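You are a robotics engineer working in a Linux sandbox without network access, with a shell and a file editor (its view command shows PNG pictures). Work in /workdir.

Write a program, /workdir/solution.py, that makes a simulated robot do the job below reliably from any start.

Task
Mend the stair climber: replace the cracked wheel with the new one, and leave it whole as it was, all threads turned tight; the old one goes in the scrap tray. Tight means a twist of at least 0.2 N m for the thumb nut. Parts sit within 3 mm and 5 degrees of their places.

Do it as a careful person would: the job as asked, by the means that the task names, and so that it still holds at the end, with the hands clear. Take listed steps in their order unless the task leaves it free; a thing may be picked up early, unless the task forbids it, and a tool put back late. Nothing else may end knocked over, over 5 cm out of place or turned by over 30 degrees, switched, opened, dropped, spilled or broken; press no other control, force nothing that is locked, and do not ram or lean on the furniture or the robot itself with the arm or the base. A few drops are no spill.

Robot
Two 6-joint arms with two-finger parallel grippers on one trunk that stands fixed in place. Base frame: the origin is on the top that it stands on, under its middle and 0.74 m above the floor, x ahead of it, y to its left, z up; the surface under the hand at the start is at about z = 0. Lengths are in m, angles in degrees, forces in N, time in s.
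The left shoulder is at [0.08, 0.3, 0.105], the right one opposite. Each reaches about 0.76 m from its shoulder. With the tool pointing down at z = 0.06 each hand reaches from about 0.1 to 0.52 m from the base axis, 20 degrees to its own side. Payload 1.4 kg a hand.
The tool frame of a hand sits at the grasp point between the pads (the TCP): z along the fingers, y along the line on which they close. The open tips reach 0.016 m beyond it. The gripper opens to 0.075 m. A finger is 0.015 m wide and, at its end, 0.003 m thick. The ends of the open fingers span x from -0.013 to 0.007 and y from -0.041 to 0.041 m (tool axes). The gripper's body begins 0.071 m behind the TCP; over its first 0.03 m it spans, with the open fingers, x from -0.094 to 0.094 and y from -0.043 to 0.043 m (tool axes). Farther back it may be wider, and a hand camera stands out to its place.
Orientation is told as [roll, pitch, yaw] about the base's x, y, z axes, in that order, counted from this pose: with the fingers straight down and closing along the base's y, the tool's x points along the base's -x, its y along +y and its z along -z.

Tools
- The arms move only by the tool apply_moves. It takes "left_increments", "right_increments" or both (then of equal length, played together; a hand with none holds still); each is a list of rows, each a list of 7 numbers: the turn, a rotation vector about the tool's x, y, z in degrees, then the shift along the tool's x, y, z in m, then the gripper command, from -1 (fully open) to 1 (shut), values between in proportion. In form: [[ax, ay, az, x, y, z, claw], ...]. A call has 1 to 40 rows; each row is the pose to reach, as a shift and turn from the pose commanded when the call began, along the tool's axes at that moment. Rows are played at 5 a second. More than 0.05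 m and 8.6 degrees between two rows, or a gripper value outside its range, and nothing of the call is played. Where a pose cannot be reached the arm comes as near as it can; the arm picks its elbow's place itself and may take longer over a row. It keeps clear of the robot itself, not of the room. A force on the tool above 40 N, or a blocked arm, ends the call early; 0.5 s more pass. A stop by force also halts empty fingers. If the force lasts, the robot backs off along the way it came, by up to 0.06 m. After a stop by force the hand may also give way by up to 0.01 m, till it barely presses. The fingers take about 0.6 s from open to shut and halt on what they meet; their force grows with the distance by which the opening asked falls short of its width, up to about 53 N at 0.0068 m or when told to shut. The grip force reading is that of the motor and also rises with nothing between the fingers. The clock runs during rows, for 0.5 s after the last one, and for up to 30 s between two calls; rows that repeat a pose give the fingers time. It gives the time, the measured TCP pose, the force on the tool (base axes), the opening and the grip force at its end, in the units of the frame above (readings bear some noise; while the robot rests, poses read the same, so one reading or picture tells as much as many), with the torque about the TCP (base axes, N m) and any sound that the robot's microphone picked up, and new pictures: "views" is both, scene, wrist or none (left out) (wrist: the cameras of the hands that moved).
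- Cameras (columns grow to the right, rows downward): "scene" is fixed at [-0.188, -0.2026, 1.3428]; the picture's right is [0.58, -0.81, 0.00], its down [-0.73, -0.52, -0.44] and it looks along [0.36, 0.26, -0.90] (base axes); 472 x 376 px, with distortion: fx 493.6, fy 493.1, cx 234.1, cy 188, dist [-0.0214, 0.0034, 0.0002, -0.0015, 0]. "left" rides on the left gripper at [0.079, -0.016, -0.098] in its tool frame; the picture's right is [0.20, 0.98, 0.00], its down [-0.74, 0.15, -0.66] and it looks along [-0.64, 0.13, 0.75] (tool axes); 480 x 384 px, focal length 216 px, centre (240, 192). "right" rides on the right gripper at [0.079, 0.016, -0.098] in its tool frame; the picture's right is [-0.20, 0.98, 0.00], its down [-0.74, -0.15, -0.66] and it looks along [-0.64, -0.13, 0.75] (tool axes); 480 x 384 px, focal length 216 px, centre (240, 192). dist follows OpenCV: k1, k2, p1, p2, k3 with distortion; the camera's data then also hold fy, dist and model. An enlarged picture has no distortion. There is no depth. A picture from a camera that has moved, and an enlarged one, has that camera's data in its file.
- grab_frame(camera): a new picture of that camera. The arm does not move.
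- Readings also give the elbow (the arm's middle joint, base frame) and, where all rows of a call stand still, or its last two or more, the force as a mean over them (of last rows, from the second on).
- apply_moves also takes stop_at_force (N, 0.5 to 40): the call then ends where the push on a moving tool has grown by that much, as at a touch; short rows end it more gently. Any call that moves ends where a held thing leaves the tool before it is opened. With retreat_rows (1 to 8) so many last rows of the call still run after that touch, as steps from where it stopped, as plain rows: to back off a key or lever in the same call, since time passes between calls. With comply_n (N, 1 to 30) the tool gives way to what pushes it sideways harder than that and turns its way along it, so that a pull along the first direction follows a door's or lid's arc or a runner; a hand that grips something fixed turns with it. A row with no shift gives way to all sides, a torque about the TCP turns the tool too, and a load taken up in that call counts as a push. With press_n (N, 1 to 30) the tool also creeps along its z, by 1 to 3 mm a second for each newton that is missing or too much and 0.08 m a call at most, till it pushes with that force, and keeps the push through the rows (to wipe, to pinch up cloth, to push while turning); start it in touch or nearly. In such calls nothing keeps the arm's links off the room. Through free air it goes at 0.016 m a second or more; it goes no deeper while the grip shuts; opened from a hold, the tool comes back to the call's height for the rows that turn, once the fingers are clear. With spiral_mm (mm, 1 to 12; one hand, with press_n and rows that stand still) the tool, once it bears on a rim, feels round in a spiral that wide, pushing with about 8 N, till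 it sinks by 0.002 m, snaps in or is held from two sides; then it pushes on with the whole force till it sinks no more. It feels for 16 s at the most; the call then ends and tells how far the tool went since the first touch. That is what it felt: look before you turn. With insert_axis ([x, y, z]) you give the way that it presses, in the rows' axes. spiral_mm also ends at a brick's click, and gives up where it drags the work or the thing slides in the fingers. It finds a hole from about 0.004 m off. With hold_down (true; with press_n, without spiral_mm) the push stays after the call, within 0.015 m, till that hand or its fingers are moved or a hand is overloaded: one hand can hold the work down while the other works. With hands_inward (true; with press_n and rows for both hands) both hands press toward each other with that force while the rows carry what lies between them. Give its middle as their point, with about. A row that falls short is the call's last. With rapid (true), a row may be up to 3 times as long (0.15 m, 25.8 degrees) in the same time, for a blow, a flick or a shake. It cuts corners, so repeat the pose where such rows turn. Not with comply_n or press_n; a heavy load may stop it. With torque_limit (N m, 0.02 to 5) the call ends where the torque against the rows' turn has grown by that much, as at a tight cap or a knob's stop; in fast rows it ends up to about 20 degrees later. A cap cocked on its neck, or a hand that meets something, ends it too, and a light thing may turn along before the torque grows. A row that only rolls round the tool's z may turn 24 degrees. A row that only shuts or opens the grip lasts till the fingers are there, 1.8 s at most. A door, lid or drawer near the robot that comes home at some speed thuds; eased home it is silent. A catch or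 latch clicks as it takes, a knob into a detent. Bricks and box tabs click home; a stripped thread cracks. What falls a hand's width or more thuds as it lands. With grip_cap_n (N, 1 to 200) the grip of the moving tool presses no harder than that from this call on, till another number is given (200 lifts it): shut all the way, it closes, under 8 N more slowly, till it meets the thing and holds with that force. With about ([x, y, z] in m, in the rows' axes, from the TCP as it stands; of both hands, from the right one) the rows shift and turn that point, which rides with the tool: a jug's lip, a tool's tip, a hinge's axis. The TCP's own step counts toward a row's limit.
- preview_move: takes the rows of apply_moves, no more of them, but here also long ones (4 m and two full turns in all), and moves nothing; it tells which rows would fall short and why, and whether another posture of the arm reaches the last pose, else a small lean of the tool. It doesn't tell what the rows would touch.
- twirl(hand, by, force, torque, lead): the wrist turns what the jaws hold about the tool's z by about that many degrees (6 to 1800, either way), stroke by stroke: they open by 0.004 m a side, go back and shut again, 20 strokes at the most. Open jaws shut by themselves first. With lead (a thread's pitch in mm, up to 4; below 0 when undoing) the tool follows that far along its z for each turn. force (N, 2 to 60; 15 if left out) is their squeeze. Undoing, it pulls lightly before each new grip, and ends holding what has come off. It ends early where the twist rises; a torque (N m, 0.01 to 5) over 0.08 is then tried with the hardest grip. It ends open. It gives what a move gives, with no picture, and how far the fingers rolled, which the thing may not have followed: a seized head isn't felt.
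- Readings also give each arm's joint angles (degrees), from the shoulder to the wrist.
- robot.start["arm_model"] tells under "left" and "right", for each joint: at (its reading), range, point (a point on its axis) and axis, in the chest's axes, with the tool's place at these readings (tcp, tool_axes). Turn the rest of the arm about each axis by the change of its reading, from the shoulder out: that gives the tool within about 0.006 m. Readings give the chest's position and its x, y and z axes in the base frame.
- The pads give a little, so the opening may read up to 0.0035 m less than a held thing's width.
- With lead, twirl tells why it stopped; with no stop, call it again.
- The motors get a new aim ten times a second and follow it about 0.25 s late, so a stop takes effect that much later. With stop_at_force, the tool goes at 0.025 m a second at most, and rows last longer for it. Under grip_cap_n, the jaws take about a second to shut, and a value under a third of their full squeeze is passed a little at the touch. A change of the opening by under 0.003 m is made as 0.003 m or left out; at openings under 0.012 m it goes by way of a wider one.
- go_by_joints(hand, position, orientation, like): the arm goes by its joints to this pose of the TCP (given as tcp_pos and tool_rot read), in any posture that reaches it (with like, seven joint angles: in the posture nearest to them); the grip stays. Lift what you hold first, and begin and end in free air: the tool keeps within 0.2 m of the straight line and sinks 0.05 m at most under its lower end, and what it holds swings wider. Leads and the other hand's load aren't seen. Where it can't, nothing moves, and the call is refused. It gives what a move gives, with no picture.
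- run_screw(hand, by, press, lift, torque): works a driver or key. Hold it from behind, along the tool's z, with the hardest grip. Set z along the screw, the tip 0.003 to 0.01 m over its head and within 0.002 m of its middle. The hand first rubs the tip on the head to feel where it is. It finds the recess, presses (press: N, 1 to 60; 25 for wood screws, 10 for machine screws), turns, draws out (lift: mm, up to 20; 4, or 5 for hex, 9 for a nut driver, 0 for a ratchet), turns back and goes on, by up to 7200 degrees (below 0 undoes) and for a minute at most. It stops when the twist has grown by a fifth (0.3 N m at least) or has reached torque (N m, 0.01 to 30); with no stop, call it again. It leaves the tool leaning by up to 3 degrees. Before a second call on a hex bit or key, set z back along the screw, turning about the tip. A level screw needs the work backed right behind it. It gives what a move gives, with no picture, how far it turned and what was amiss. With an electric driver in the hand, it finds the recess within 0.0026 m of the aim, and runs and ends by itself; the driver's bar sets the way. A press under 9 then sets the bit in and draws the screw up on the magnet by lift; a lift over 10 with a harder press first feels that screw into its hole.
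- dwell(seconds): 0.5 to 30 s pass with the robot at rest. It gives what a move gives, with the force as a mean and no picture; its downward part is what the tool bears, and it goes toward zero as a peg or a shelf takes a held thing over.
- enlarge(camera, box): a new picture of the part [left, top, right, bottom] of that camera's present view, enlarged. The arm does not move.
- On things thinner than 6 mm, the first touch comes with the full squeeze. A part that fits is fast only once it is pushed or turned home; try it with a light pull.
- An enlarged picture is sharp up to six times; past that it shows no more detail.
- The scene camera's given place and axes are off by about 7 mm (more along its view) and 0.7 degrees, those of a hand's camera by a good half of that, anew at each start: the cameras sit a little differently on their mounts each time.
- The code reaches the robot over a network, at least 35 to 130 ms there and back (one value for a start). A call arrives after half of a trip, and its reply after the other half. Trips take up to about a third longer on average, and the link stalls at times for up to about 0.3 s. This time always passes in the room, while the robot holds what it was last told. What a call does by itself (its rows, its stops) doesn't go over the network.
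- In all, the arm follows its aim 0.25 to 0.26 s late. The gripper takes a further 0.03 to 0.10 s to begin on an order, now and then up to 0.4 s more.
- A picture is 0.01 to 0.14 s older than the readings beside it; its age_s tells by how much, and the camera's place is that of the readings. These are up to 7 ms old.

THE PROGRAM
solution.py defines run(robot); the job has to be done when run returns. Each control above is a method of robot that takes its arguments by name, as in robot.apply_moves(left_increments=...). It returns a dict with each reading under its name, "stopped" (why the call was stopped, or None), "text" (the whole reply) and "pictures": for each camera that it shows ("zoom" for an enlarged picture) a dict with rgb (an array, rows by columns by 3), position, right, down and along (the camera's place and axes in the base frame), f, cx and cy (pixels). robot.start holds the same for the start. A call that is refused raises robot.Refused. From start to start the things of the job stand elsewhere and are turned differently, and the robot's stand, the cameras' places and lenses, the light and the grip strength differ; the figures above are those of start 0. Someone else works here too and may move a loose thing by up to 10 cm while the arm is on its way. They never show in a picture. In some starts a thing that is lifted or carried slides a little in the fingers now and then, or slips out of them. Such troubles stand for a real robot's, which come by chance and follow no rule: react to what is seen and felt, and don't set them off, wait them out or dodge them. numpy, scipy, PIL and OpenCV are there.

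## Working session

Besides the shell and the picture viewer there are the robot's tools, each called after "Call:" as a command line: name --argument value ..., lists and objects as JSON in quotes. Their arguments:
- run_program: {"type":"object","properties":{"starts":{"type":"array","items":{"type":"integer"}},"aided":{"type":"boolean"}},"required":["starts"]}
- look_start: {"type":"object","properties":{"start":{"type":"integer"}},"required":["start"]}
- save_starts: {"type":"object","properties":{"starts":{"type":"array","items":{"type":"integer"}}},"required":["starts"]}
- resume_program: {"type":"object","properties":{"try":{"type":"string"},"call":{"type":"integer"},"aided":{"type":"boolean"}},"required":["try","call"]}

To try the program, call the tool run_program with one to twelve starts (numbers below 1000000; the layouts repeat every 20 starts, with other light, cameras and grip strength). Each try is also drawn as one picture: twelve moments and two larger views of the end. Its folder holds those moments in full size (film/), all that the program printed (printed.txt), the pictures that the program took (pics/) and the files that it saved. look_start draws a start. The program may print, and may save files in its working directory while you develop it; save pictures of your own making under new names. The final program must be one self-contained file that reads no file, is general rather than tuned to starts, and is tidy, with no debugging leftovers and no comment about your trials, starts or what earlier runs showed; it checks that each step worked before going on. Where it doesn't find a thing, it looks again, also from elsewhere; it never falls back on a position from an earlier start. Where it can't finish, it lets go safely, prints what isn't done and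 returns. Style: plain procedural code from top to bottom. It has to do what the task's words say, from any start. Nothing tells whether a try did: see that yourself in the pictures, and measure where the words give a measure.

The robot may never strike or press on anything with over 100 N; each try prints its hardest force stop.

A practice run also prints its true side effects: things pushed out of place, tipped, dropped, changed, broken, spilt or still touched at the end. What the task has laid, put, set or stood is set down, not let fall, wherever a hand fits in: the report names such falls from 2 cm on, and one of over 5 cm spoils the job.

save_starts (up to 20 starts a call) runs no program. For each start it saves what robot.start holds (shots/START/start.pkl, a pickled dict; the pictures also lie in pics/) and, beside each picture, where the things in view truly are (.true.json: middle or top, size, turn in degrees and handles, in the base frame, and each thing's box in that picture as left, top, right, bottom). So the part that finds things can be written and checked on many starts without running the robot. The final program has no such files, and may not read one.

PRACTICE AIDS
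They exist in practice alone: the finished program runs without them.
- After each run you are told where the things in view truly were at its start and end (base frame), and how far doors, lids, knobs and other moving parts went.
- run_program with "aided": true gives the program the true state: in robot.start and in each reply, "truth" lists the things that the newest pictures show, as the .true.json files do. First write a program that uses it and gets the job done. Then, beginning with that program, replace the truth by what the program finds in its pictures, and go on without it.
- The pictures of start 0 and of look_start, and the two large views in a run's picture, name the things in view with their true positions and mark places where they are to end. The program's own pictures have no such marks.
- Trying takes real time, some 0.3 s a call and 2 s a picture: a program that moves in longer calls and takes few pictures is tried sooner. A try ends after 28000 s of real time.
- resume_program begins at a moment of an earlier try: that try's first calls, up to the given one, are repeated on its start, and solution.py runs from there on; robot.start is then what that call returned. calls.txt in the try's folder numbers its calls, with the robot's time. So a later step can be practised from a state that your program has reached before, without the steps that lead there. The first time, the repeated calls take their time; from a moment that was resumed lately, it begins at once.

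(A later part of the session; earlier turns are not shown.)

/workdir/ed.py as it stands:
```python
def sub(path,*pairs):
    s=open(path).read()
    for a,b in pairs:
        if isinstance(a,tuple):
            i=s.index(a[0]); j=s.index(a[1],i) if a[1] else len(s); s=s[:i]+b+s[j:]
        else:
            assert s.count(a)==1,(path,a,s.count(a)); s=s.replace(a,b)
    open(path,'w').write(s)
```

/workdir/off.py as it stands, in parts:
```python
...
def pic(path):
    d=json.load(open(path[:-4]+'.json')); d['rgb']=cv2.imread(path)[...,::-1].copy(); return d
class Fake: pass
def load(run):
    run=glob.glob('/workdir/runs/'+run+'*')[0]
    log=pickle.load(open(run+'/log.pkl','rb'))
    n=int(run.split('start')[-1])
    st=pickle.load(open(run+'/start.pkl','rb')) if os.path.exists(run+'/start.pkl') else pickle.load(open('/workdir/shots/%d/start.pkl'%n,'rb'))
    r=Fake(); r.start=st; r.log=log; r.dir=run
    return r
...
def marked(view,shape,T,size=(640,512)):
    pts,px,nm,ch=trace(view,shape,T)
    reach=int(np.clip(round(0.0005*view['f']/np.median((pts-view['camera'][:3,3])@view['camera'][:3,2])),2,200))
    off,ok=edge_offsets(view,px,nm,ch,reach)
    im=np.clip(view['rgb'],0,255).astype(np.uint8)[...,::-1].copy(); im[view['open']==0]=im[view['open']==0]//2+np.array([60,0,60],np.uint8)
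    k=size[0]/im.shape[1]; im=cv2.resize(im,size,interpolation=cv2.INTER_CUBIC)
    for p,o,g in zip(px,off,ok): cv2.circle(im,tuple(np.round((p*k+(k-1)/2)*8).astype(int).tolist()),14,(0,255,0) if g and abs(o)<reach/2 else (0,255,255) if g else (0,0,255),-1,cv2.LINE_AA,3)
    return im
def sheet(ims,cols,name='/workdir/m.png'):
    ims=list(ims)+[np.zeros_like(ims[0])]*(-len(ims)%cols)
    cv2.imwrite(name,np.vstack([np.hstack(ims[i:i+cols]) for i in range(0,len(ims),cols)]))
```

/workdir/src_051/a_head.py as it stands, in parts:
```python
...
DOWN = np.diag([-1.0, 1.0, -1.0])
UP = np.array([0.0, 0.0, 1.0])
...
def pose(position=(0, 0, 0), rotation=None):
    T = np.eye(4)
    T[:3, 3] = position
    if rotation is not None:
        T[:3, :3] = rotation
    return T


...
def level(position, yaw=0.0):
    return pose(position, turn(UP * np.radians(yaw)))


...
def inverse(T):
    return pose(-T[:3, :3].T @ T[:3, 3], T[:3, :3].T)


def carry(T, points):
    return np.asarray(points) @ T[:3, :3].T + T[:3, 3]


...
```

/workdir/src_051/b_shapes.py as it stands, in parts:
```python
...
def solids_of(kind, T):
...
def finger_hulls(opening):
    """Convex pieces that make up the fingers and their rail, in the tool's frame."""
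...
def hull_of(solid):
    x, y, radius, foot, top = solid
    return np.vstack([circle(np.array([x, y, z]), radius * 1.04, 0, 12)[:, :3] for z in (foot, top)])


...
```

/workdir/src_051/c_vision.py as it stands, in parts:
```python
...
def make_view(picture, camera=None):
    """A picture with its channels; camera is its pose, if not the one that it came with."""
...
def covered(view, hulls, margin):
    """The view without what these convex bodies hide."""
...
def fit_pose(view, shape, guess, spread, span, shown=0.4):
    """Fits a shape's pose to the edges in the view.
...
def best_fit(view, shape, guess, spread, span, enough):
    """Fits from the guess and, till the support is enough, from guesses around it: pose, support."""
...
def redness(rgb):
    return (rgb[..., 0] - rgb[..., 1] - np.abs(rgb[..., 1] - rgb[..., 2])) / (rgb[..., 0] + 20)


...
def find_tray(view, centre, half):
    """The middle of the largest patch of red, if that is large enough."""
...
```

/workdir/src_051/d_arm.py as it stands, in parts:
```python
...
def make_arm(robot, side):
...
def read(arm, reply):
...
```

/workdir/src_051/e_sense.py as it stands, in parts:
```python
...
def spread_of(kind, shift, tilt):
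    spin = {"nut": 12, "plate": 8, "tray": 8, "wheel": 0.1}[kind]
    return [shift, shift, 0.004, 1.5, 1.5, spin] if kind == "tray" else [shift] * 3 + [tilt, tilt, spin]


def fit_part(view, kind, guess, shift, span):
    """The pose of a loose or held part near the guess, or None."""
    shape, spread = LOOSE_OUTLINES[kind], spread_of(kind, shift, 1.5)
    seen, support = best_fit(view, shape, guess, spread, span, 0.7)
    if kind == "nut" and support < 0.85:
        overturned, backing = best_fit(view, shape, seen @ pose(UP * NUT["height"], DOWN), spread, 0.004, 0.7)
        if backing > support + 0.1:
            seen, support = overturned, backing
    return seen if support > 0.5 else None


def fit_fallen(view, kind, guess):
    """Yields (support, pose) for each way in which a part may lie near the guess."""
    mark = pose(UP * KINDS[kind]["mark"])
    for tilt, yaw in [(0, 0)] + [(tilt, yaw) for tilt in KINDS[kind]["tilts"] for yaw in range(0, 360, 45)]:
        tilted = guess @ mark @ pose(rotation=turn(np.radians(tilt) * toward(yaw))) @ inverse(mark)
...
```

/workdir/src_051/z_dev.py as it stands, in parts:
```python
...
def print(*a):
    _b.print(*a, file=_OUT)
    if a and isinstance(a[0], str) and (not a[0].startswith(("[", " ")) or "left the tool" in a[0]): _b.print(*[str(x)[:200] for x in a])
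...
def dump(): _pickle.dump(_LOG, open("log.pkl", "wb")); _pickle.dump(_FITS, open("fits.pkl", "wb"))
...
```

```bash
cd /workdir; cat > exp/tray_off.py <<'E'
exec(open('/workdir/off.py').read())
import sys
st=pickle.load(open('/workdir/shots/0/start.pkl','rb'))
r=Fake(); r.start=st
arms={s:make_arm(r,s) for s in('left','right')}
def tray_views(run):
    fs=sorted(glob.glob(run+'/pics/*_zoom.png'),key=lambda f:int(os.path.basename(f).split('_')[0]))
    out=[]
    for f in fs:
        d=json.load(open(f[:-4]+'.json'))
        if d['position'][2]>0.4 or not 230<d['f']<330: continue
        p=pic(f); red=redness(cv2.GaussianBlur(p['rgb'].astype(np.float32),(0,0),1))>0.3
        if red.mean()>0.06: out.append((f,p))
    return out
def masked(p):
    v=make_view(p); T=v['camera']@inverse(arms['right']['mount'])
    v=covered(v,[carry(T,h) for h in finger_hulls(0.023)],0.003)
    return covered(v,[hull_of(s) for s in solids_of('wheel',T@pose(UP*0.0475,DOWN))],0.004)
def truth_in(v):
    best=(None,0)
    for G in find_tray(v,v['camera'][:2,3],0.3):
        for dx in(-0.02,0,0.02):
            for dy in(-0.02,0,0.02):
                T,s=fit_pose(v,tray_outline,pose((dx,dy,0))@G,[0.012,0.012,0.01,5,5,10],0.03)
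                if s>best[1]: best=(T,s)
    return best
if __name__=='__main__':
    cases=[]
    for run in sorted(glob.glob('/workdir/runs/051_*')+glob.glob('/workdir/runs/041_*')):
        tv=tray_views(run)
        if not tv: print(run,'none'); continue
        f,p=tv[0]; v=masked(p); T,s=truth_in(v)
        print(os.path.basename(run),os.path.basename(f),len(tv),'support %.2f'%s,T[:3,3]*1000,end=' ')
        W,sw=best_fit(v,tray_outline,T@level((0,0,0),90),spread_of('tray',0.035/3,1.5),0.035,0.7)
        print('crosswise %.2f'%sw,(W[:3,3]-T[:3,3])*1000)
        cases.append((f,T))
    pickle.dump(cases,open('/workdir/tmp/tray_cases.pkl','wb'))
    sheet([marked(masked(pic(f)),tray_outline,T,(400,320)) for f,T in cases],5)
E
time python exp/tray_off.py
```

```text
041_start200 223_zoom.png 2 support 0.64 [ 319.87 -133.25  -13.86] crosswise 0.87 [  2.19 -22.39   1.8 ]
041_start201 224_zoom.png 2 support 1.00 [ 273.62 -425.53    2.23] crosswise 0.58 [ 20.92 -17.46   1.56]
/workdir/runs/041_start202 none
041_start203 259_zoom.png 2 support 0.68 [ 333.43 -105.86   -8.3 ] crosswise 0.80 [ -6.05 -20.05   0.03]
041_start204 247_zoom.png 1 support 0.98 [ 336.61 -437.21    0.5 ] crosswise 0.62 [ 20.14 -18.24   2.72]
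041_start205 217_zoom.png 1 support 1.00 [ 330.73 -427.6    -8.08] crosswise 0.63 [ 20.26 -20.37  -1.59]
041_start206 242_zoom.png 1 support 0.85 [ 333.81 -425.79   -6.  ] crosswise 0.62 [20.49 19.17 -0.2 ]
/workdir/runs/041_start207 none
041_start208 231_zoom.png 2 support 1.00 [ 326.32 -419.85    1.29] crosswise 0.70 [ 19.67 -19.09   0.24]
041_start209 216_zoom.png 2 support 0.94 [ 285.24 -423.18   -5.54] crosswise 0.76 [ 19.8  -18.3    1.92]
051_start210 243_zoom.png 2 support 1.00 [ 330.63 -435.05   -3.56] crosswise 0.67 [ 20.07 -16.04   5.06]
051_start211 233_zoom.png 2 support 1.00 [ 329.18 -473.25    4.95] crosswise 0.50 [ 21.31 -17.19   1.78]
051_start212 232_zoom.png 1 support 1.00 [ 328.75 -480.01    1.93] crosswise 0.62 [ 19.63 -20.96  -0.29]
051_start213 247_zoom.png 1 support 1.00 [ 466.66 -209.32    4.77] crosswise 0.57 [-28.45  -3.23   0.53]
051_start214 235_zoom.png 2 support 0.88 [ 326.16 -420.14   -1.29] crosswise 0.72 [ 19.43 -19.15   0.78]
051_start215 243_zoom.png 1 support 1.00 [ 326.65 -422.63   -2.71] crosswise 0.64 [ 20.35 -20.12  -2.29]
051_start216 241_zoom.png 1 support 1.00 [ 333.13 -468.54   -5.53] crosswise 0.60 [20.18 19.69 -0.05]
051_start217 237_zoom.png 1 support 1.00 [ 333.55 -436.9    -7.51] crosswise 0.65 [ 20.11 -18.4    2.7 ]
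051_start218 232_zoom.png 1 support 1.00 [ 323.05 -472.37   -0.75] crosswise 0.65 [ 18.97 -19.34   0.53]
051_start219 234_zoom.png 2 support 0.98 [ 275.58 -432.88   -2.32] crosswise 0.81 [ 19.68 -17.92   1.35]
real	0m28.416s
user	0m26.463s
sys	0m0.806s
```

View /workdir/m.png

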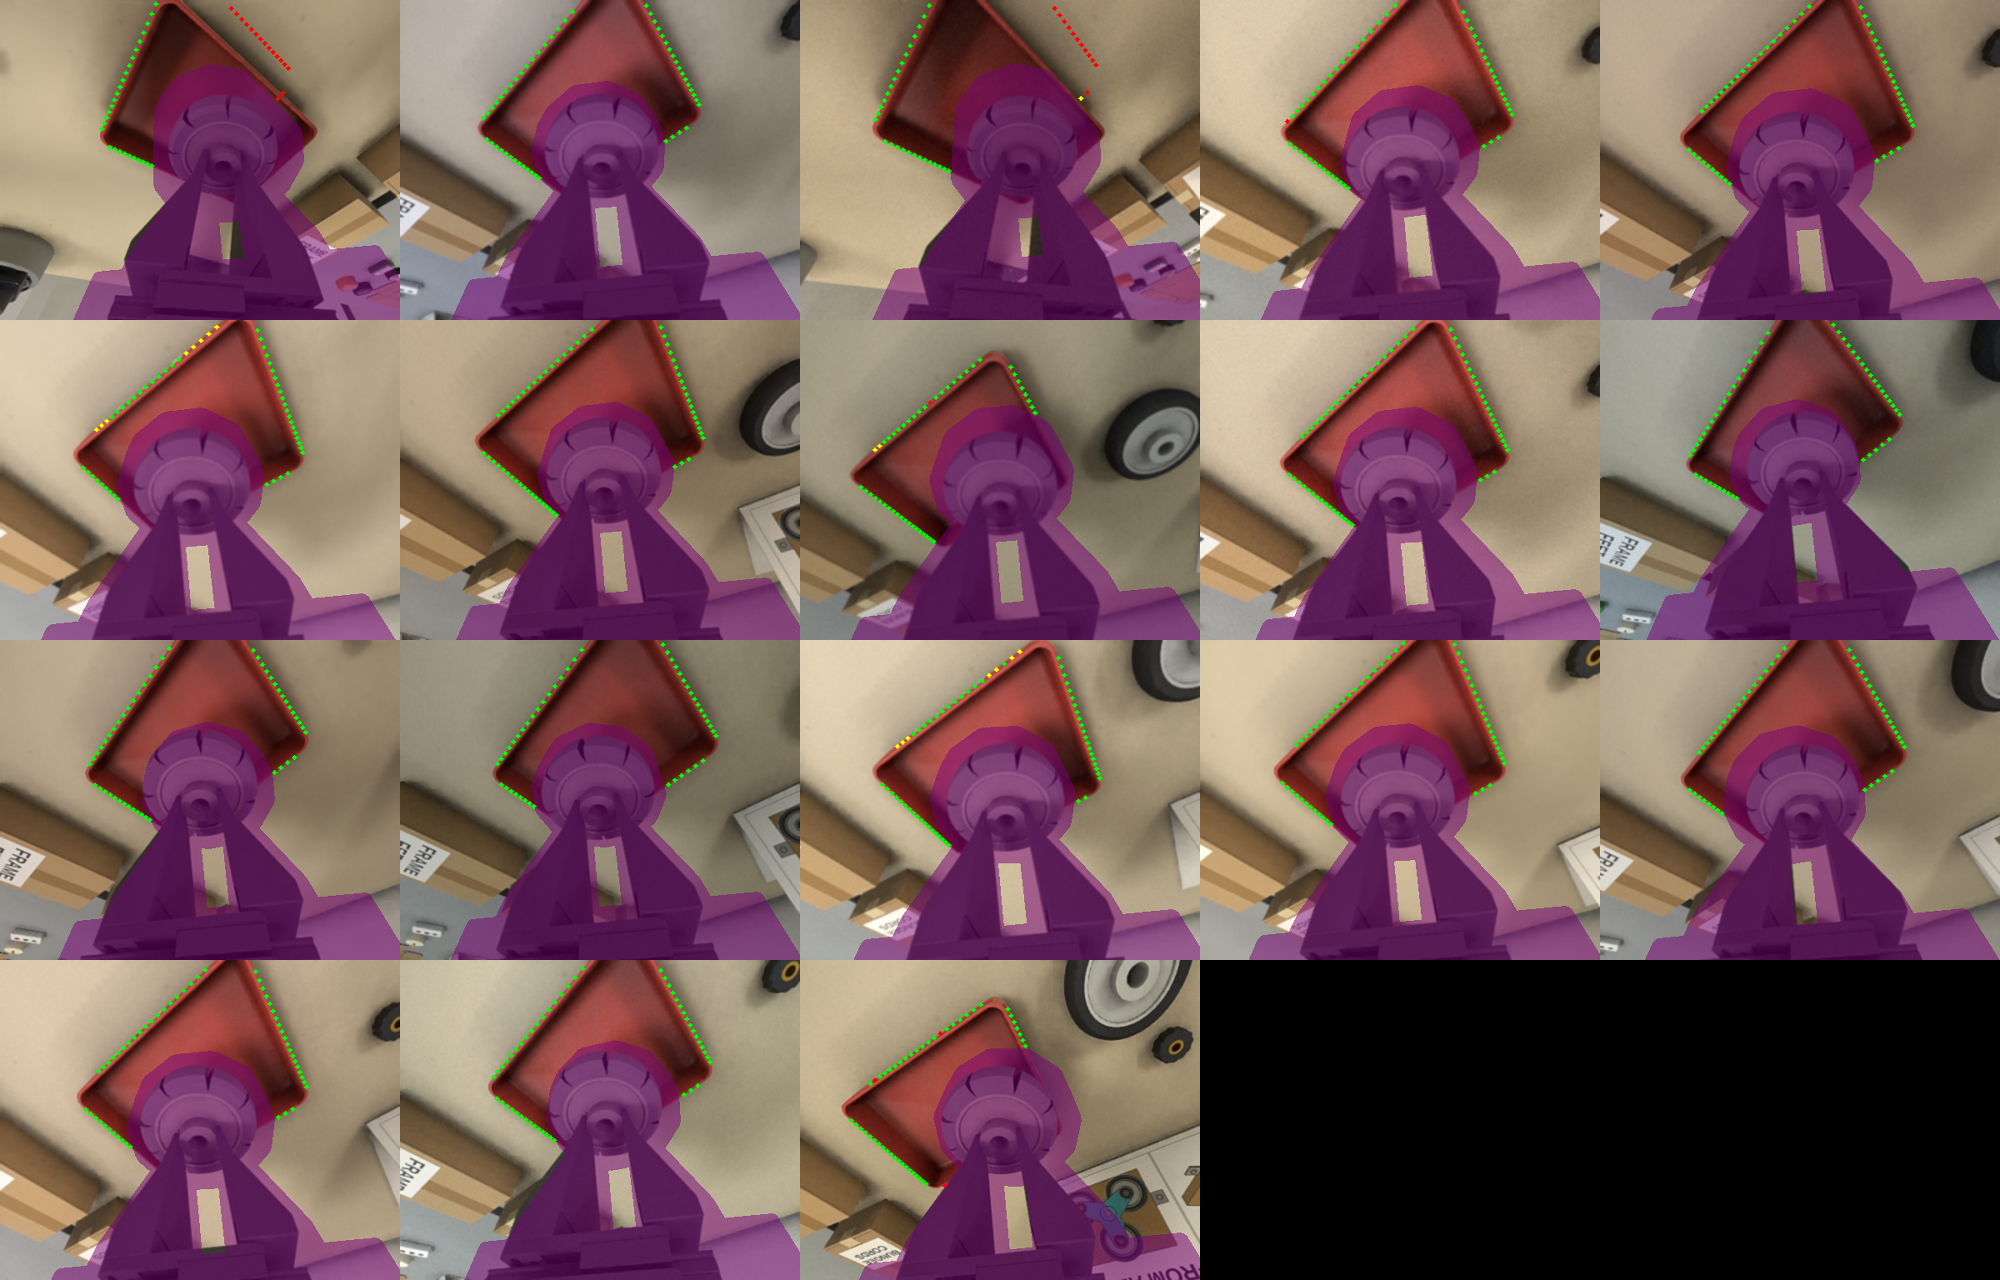

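```bash
cd /workdir; grep -n "def fit_part" src/*.py; python - <<'E'
from ed import sub
import glob
f=[p for p in glob.glob('src/*.py') if 'def fit_part' in open(p).read()][0]
sub(f,('''            seen, support = overturned, backing
    return seen if support > 0.5 else None
''','''            seen, support = overturned, backing
    if kind == "tray":
        # Laid crosswise, the tray's outline still fits at one of its corners.
        fits = [best_fit(view, shape, T @ level((0, 0, 0), angle), spread, span, 0.9)
                for T in (seen, guess) for angle in (0, 90)]
        seen, support = max(fits + [(seen, support)], key=lambda fit: fit[1])
    return seen if support > 0.5 else None
'''))
E
cat > exp/tray_off2.py <<'E'
__name__='x'
exec(open('/workdir/exp/tray_off.py').read())
import time
cases=pickle.load(open('/workdir/tmp/tray_cases.pkl','rb'))
rng=np.random.default_rng(0); bad=0; n=0; old_bad=0
for f,T in cases:
    if 'start200' in f or 'start203' in f: continue
    v=masked(pic(f)); errs=[]; t=time.process_time()
    for k in range(8):
        G=pose(np.r_[rng.uniform(-0.025,0.025,2),rng.normal(0,0.003)])@T@level((0,0,0),90*(k%2)+rng.uniform(-10,10))
        S=fit_part(v,'tray',G,0.035/3,0.035)
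        e=np.inf if S is None else np.linalg.norm((S[:3,3]-T[:3,3])[:2])*1000
        errs.append(e); n+=1; bad+=e>8
    print(f.split('/')[-3],np.round(errs),'%.1fs'%((time.process_time()-t)/8))
print(bad,n)
E
python exp/tray_off2.py
```

```text
src/e_sense.py:113:def fit_part(view, kind, guess, shift, span):
041_start201 [0. 0. 0. 0. 0. 0. 0. 0.] 0.7s
041_start204 [0. 0. 0. 0. 0. 0. 0. 0.] 0.6s
041_start205 [0. 0. 0. 0. 0. 0. 0. 0.] 0.6s
041_start206 [0. 0. 0. 4. 0. 0. 0. 0.] 0.9s
041_start208 [0. 0. 0. 0. 0. 0. 0. 0.] 0.5s
041_start209 [4. 0. 0. 0. 0. 0. 0. 1.] 0.4s
051_start210 [0. 0. 0. 0. 0. 0. 0. 0.] 0.5s
051_start211 [0. 0. 0. 0. 0. 0. 0. 0.] 0.5s
051_start212 [0. 0. 0. 0. 0. 0. 0. 0.] 0.6s
051_start213 [0. 0. 0. 0. 0. 0. 0. 0.] 0.5s
051_start214 [0. 0. 0. 0. 0. 0. 0. 0.] 0.7s
051_start215 [0. 0. 0. 0. 0. 0. 0. 0.] 0.5s
051_start216 [0. 0. 0. 0. 0. 0. 0. 0.] 0.6s
051_start217 [0. 0. 0. 0. 0. 0. 0. 0.] 0.5s
051_start218 [0. 0. 0. 0. 0. 0. 0. 0.] 0.5s
051_start219 [0. 0. 0. 0. 0. 5. 0. 0.] 0.4s
0 128
```

View /workdir/runs/051_start213/film.png

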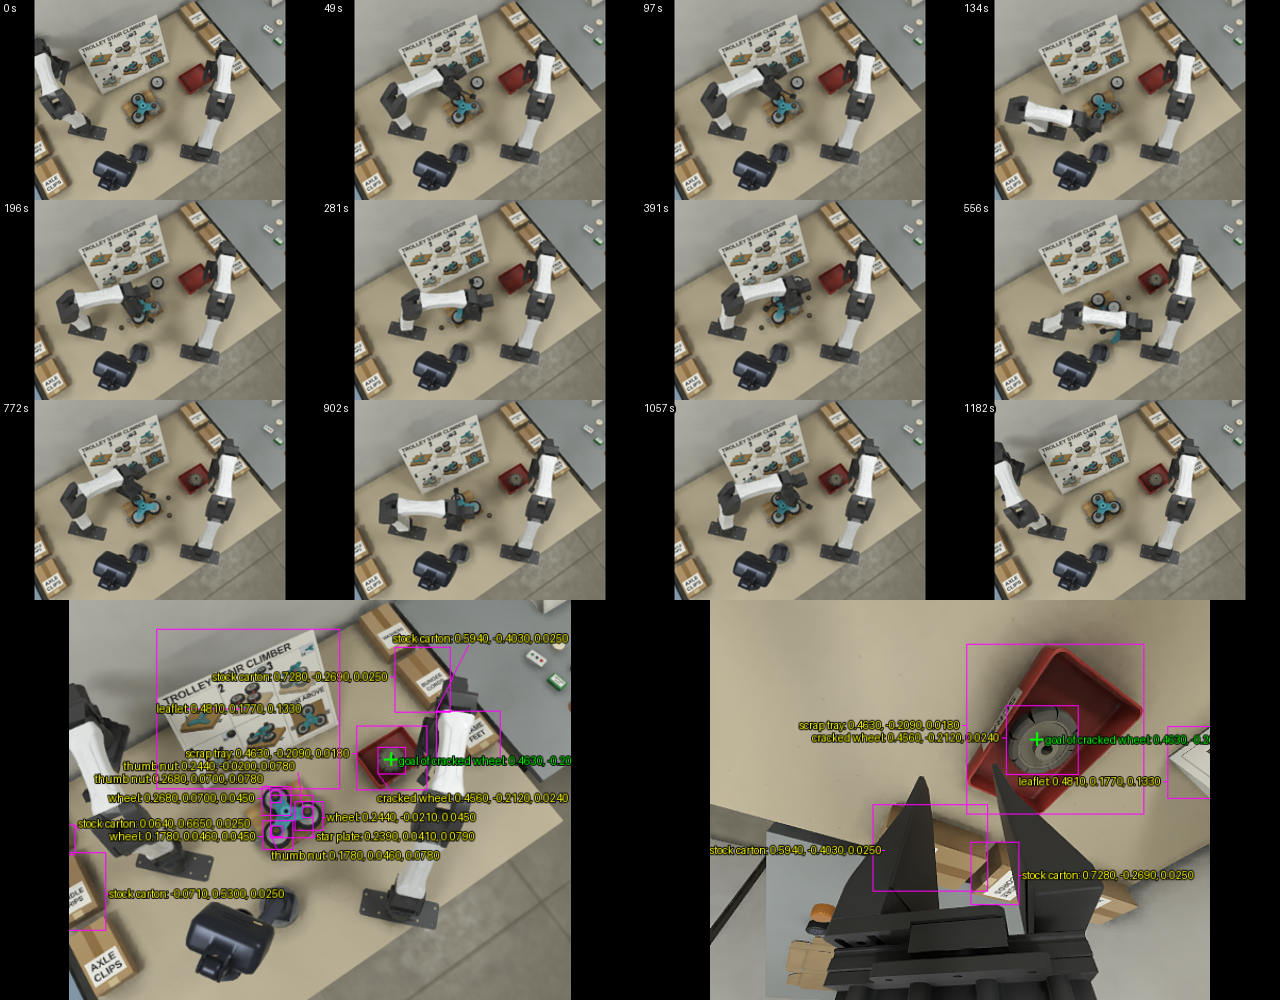

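```bash
cd /workdir; for r in runs/051_*; do echo $r $(tail -1 $r/calls.txt) $(awk '{print $4}' $r/calls.txt | sort | uniq -c | tr '\n' ' '); done; cat > exp/allpics.py <<'E'
import sys,glob,os,cv2,numpy as np
run,a,b=sys.argv[1],int(sys.argv[2]),int(sys.argv[3])
fs=sorted(glob.glob('/workdir/runs/'+run+'/pics/*_zoom.png'),key=lambda f:int(os.path.basename(f).split('_')[0]))[a:b]
ims=[]
for f in fs:
    im=cv2.resize(cv2.imread(f),(160,128),interpolation=cv2.INTER_AREA)
    cv2.putText(im,os.path.basename(f).split('_')[0],(2,11),0,0.4,(0,255,255),1); ims.append(im)
n=12
ims+=[ims[0]*0]*(-len(ims)%n)
cv2.imwrite(sys.argv[4],np.vstack([np.hstack(ims[i:i+n]) for i in range(0,len(ims),n)]))
print(len(fs))
E
python exp/allpics.py 051_start213 0 120 m.png; python exp/allpics.py 051_start213 120 260 o.png
```

```text
runs/051_start210 530 988.3 s apply_moves 326 apply_moves 198 enlarge 6 preview_move
runs/051_start211 562 1082.9 s apply_moves 345 apply_moves 210 enlarge 7 preview_move
runs/051_start212 518 978.5 s apply_moves 317 apply_moves 194 enlarge 7 preview_move
runs/051_start213 609 1182.4 s apply_moves 374 apply_moves 225 enlarge 10 preview_move
runs/051_start214 512 999.6 s apply_moves 313 apply_moves 193 enlarge 6 preview_move
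runs/051_start215 500 971.1 s apply_moves 306 apply_moves 188 enlarge 6 preview_move
runs/051_start216 479 921.7 s apply_moves 296 apply_moves 179 enlarge 4 preview_move
runs/051_start217 503 952.1 s apply_moves 308 apply_moves 190 enlarge 5 preview_move
runs/051_start218 496 960.1 s apply_moves 304 apply_moves 186 enlarge 6 preview_move
runs/051_start219 493 969.5 s apply_moves 301 apply_moves 185 enlarge 7 preview_move
120
105
```

View /workdir/m.png

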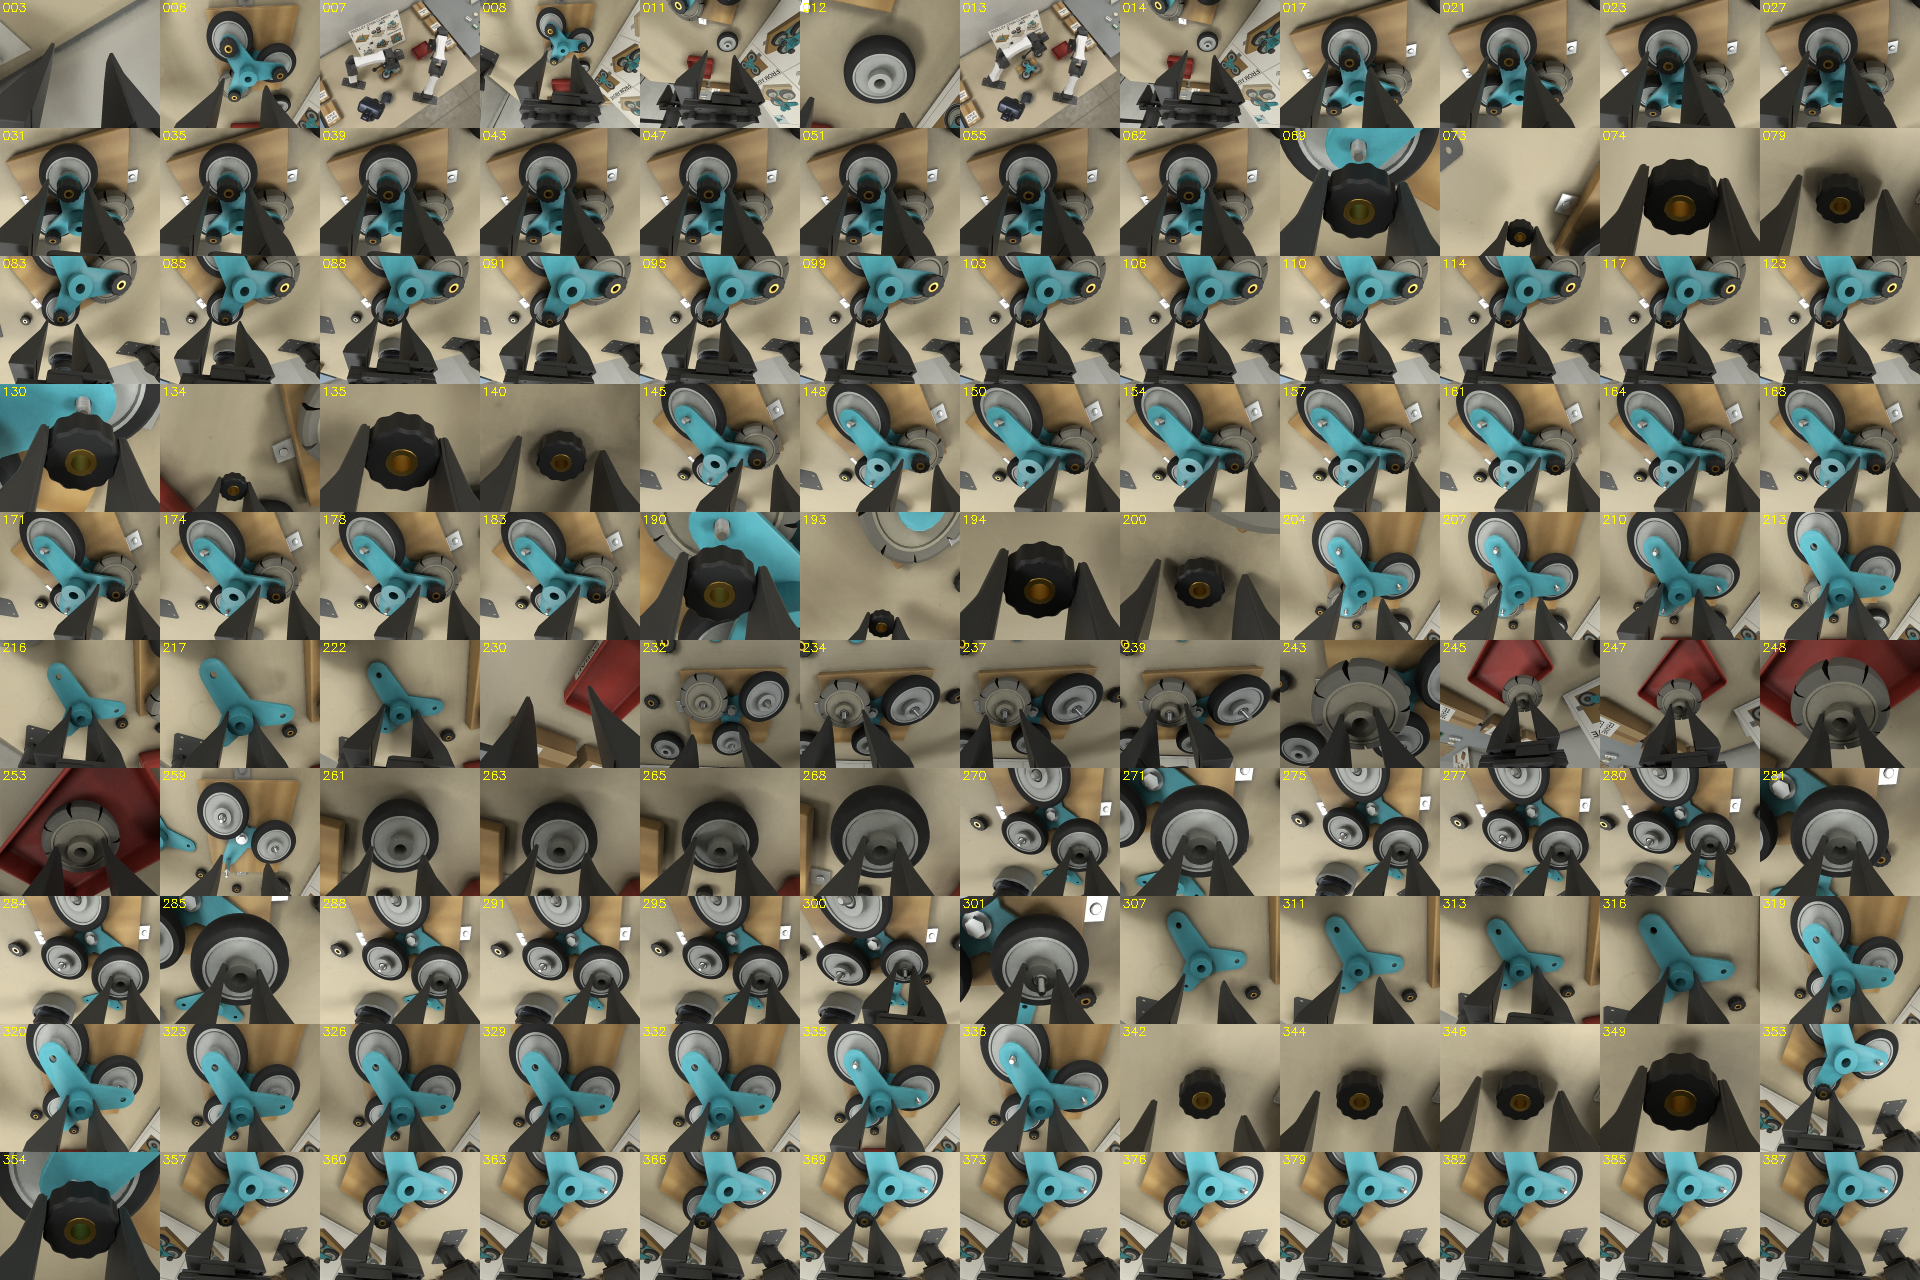

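View /workdir/o.png

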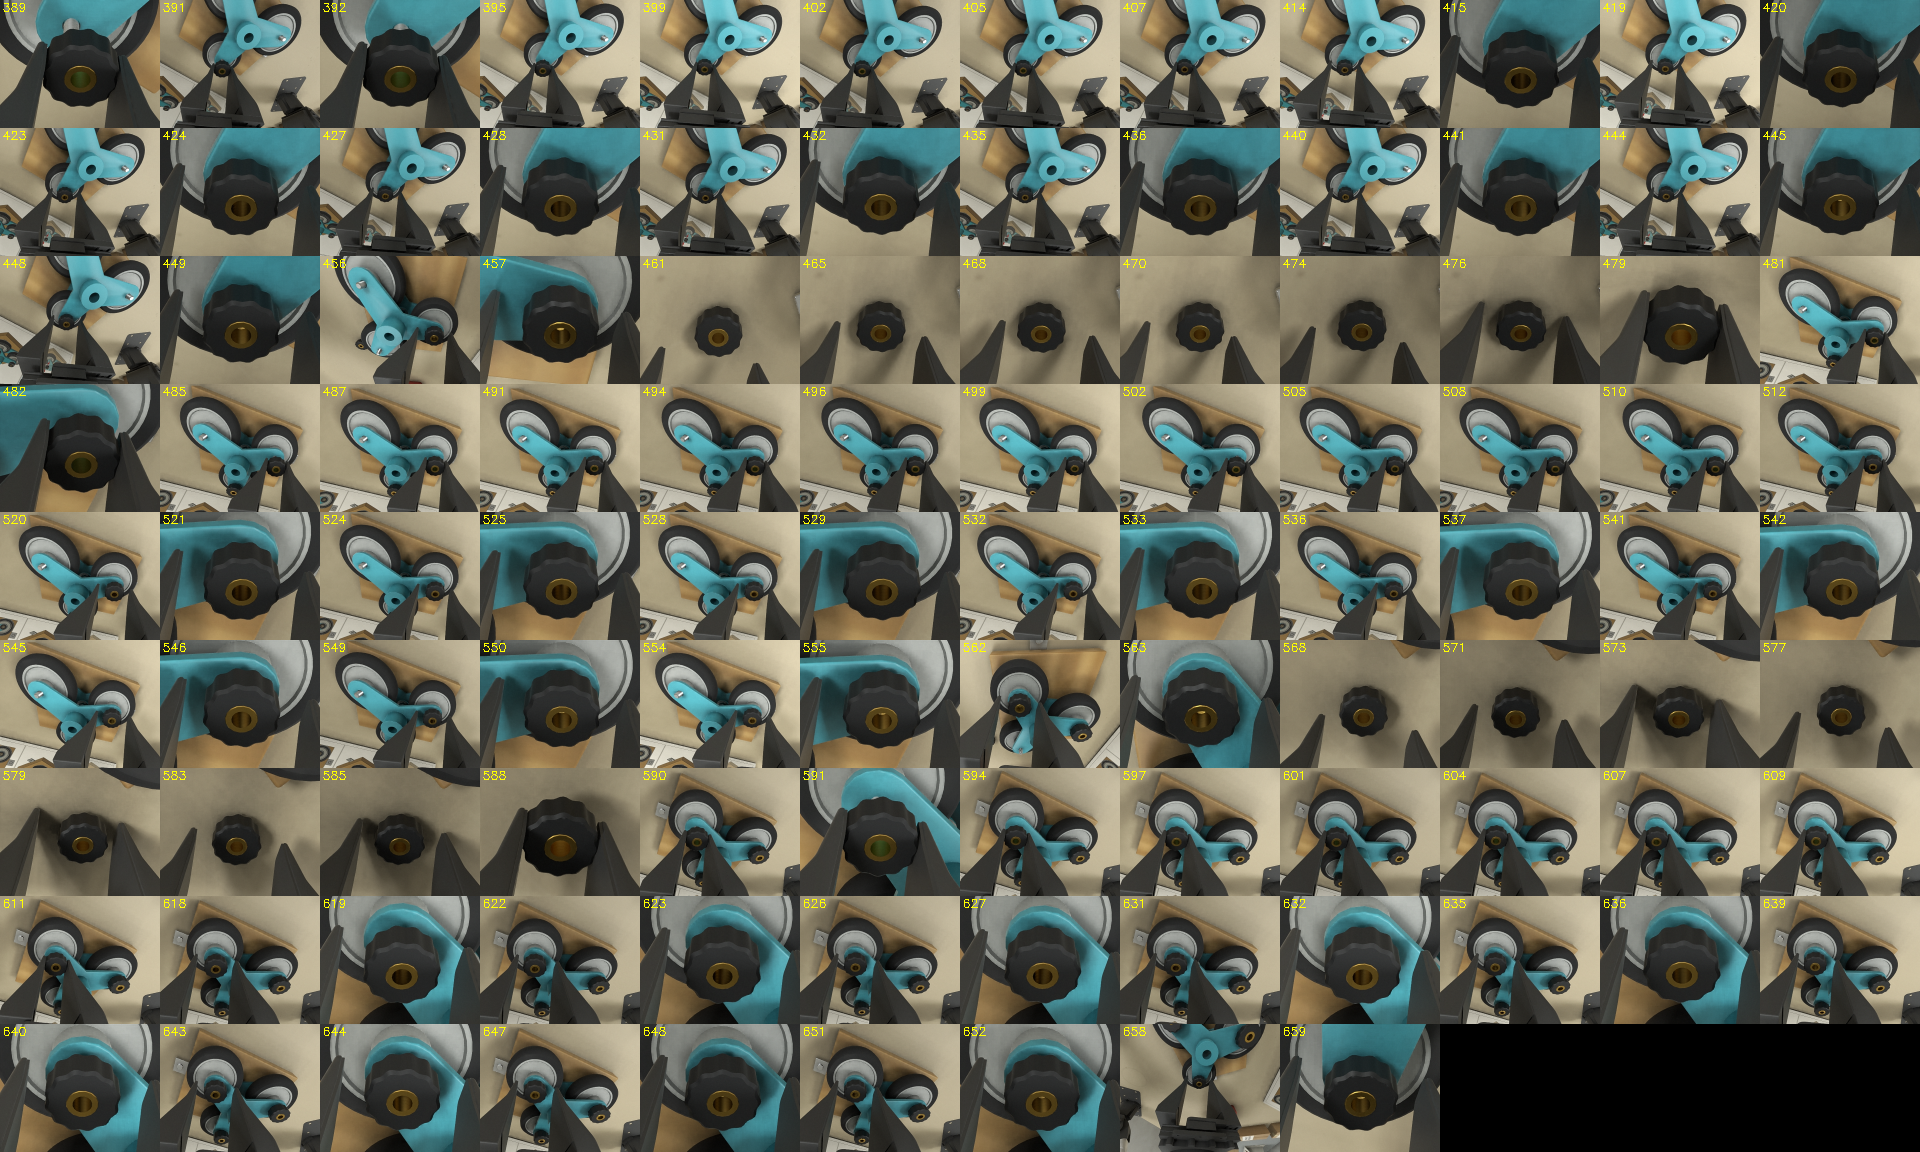

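```bash
cd /workdir; python exp/allpics.py 051_start211 0 108 m.png; python exp/allpics.py 051_start211 108 260 o.png
```

```text
108
102
```

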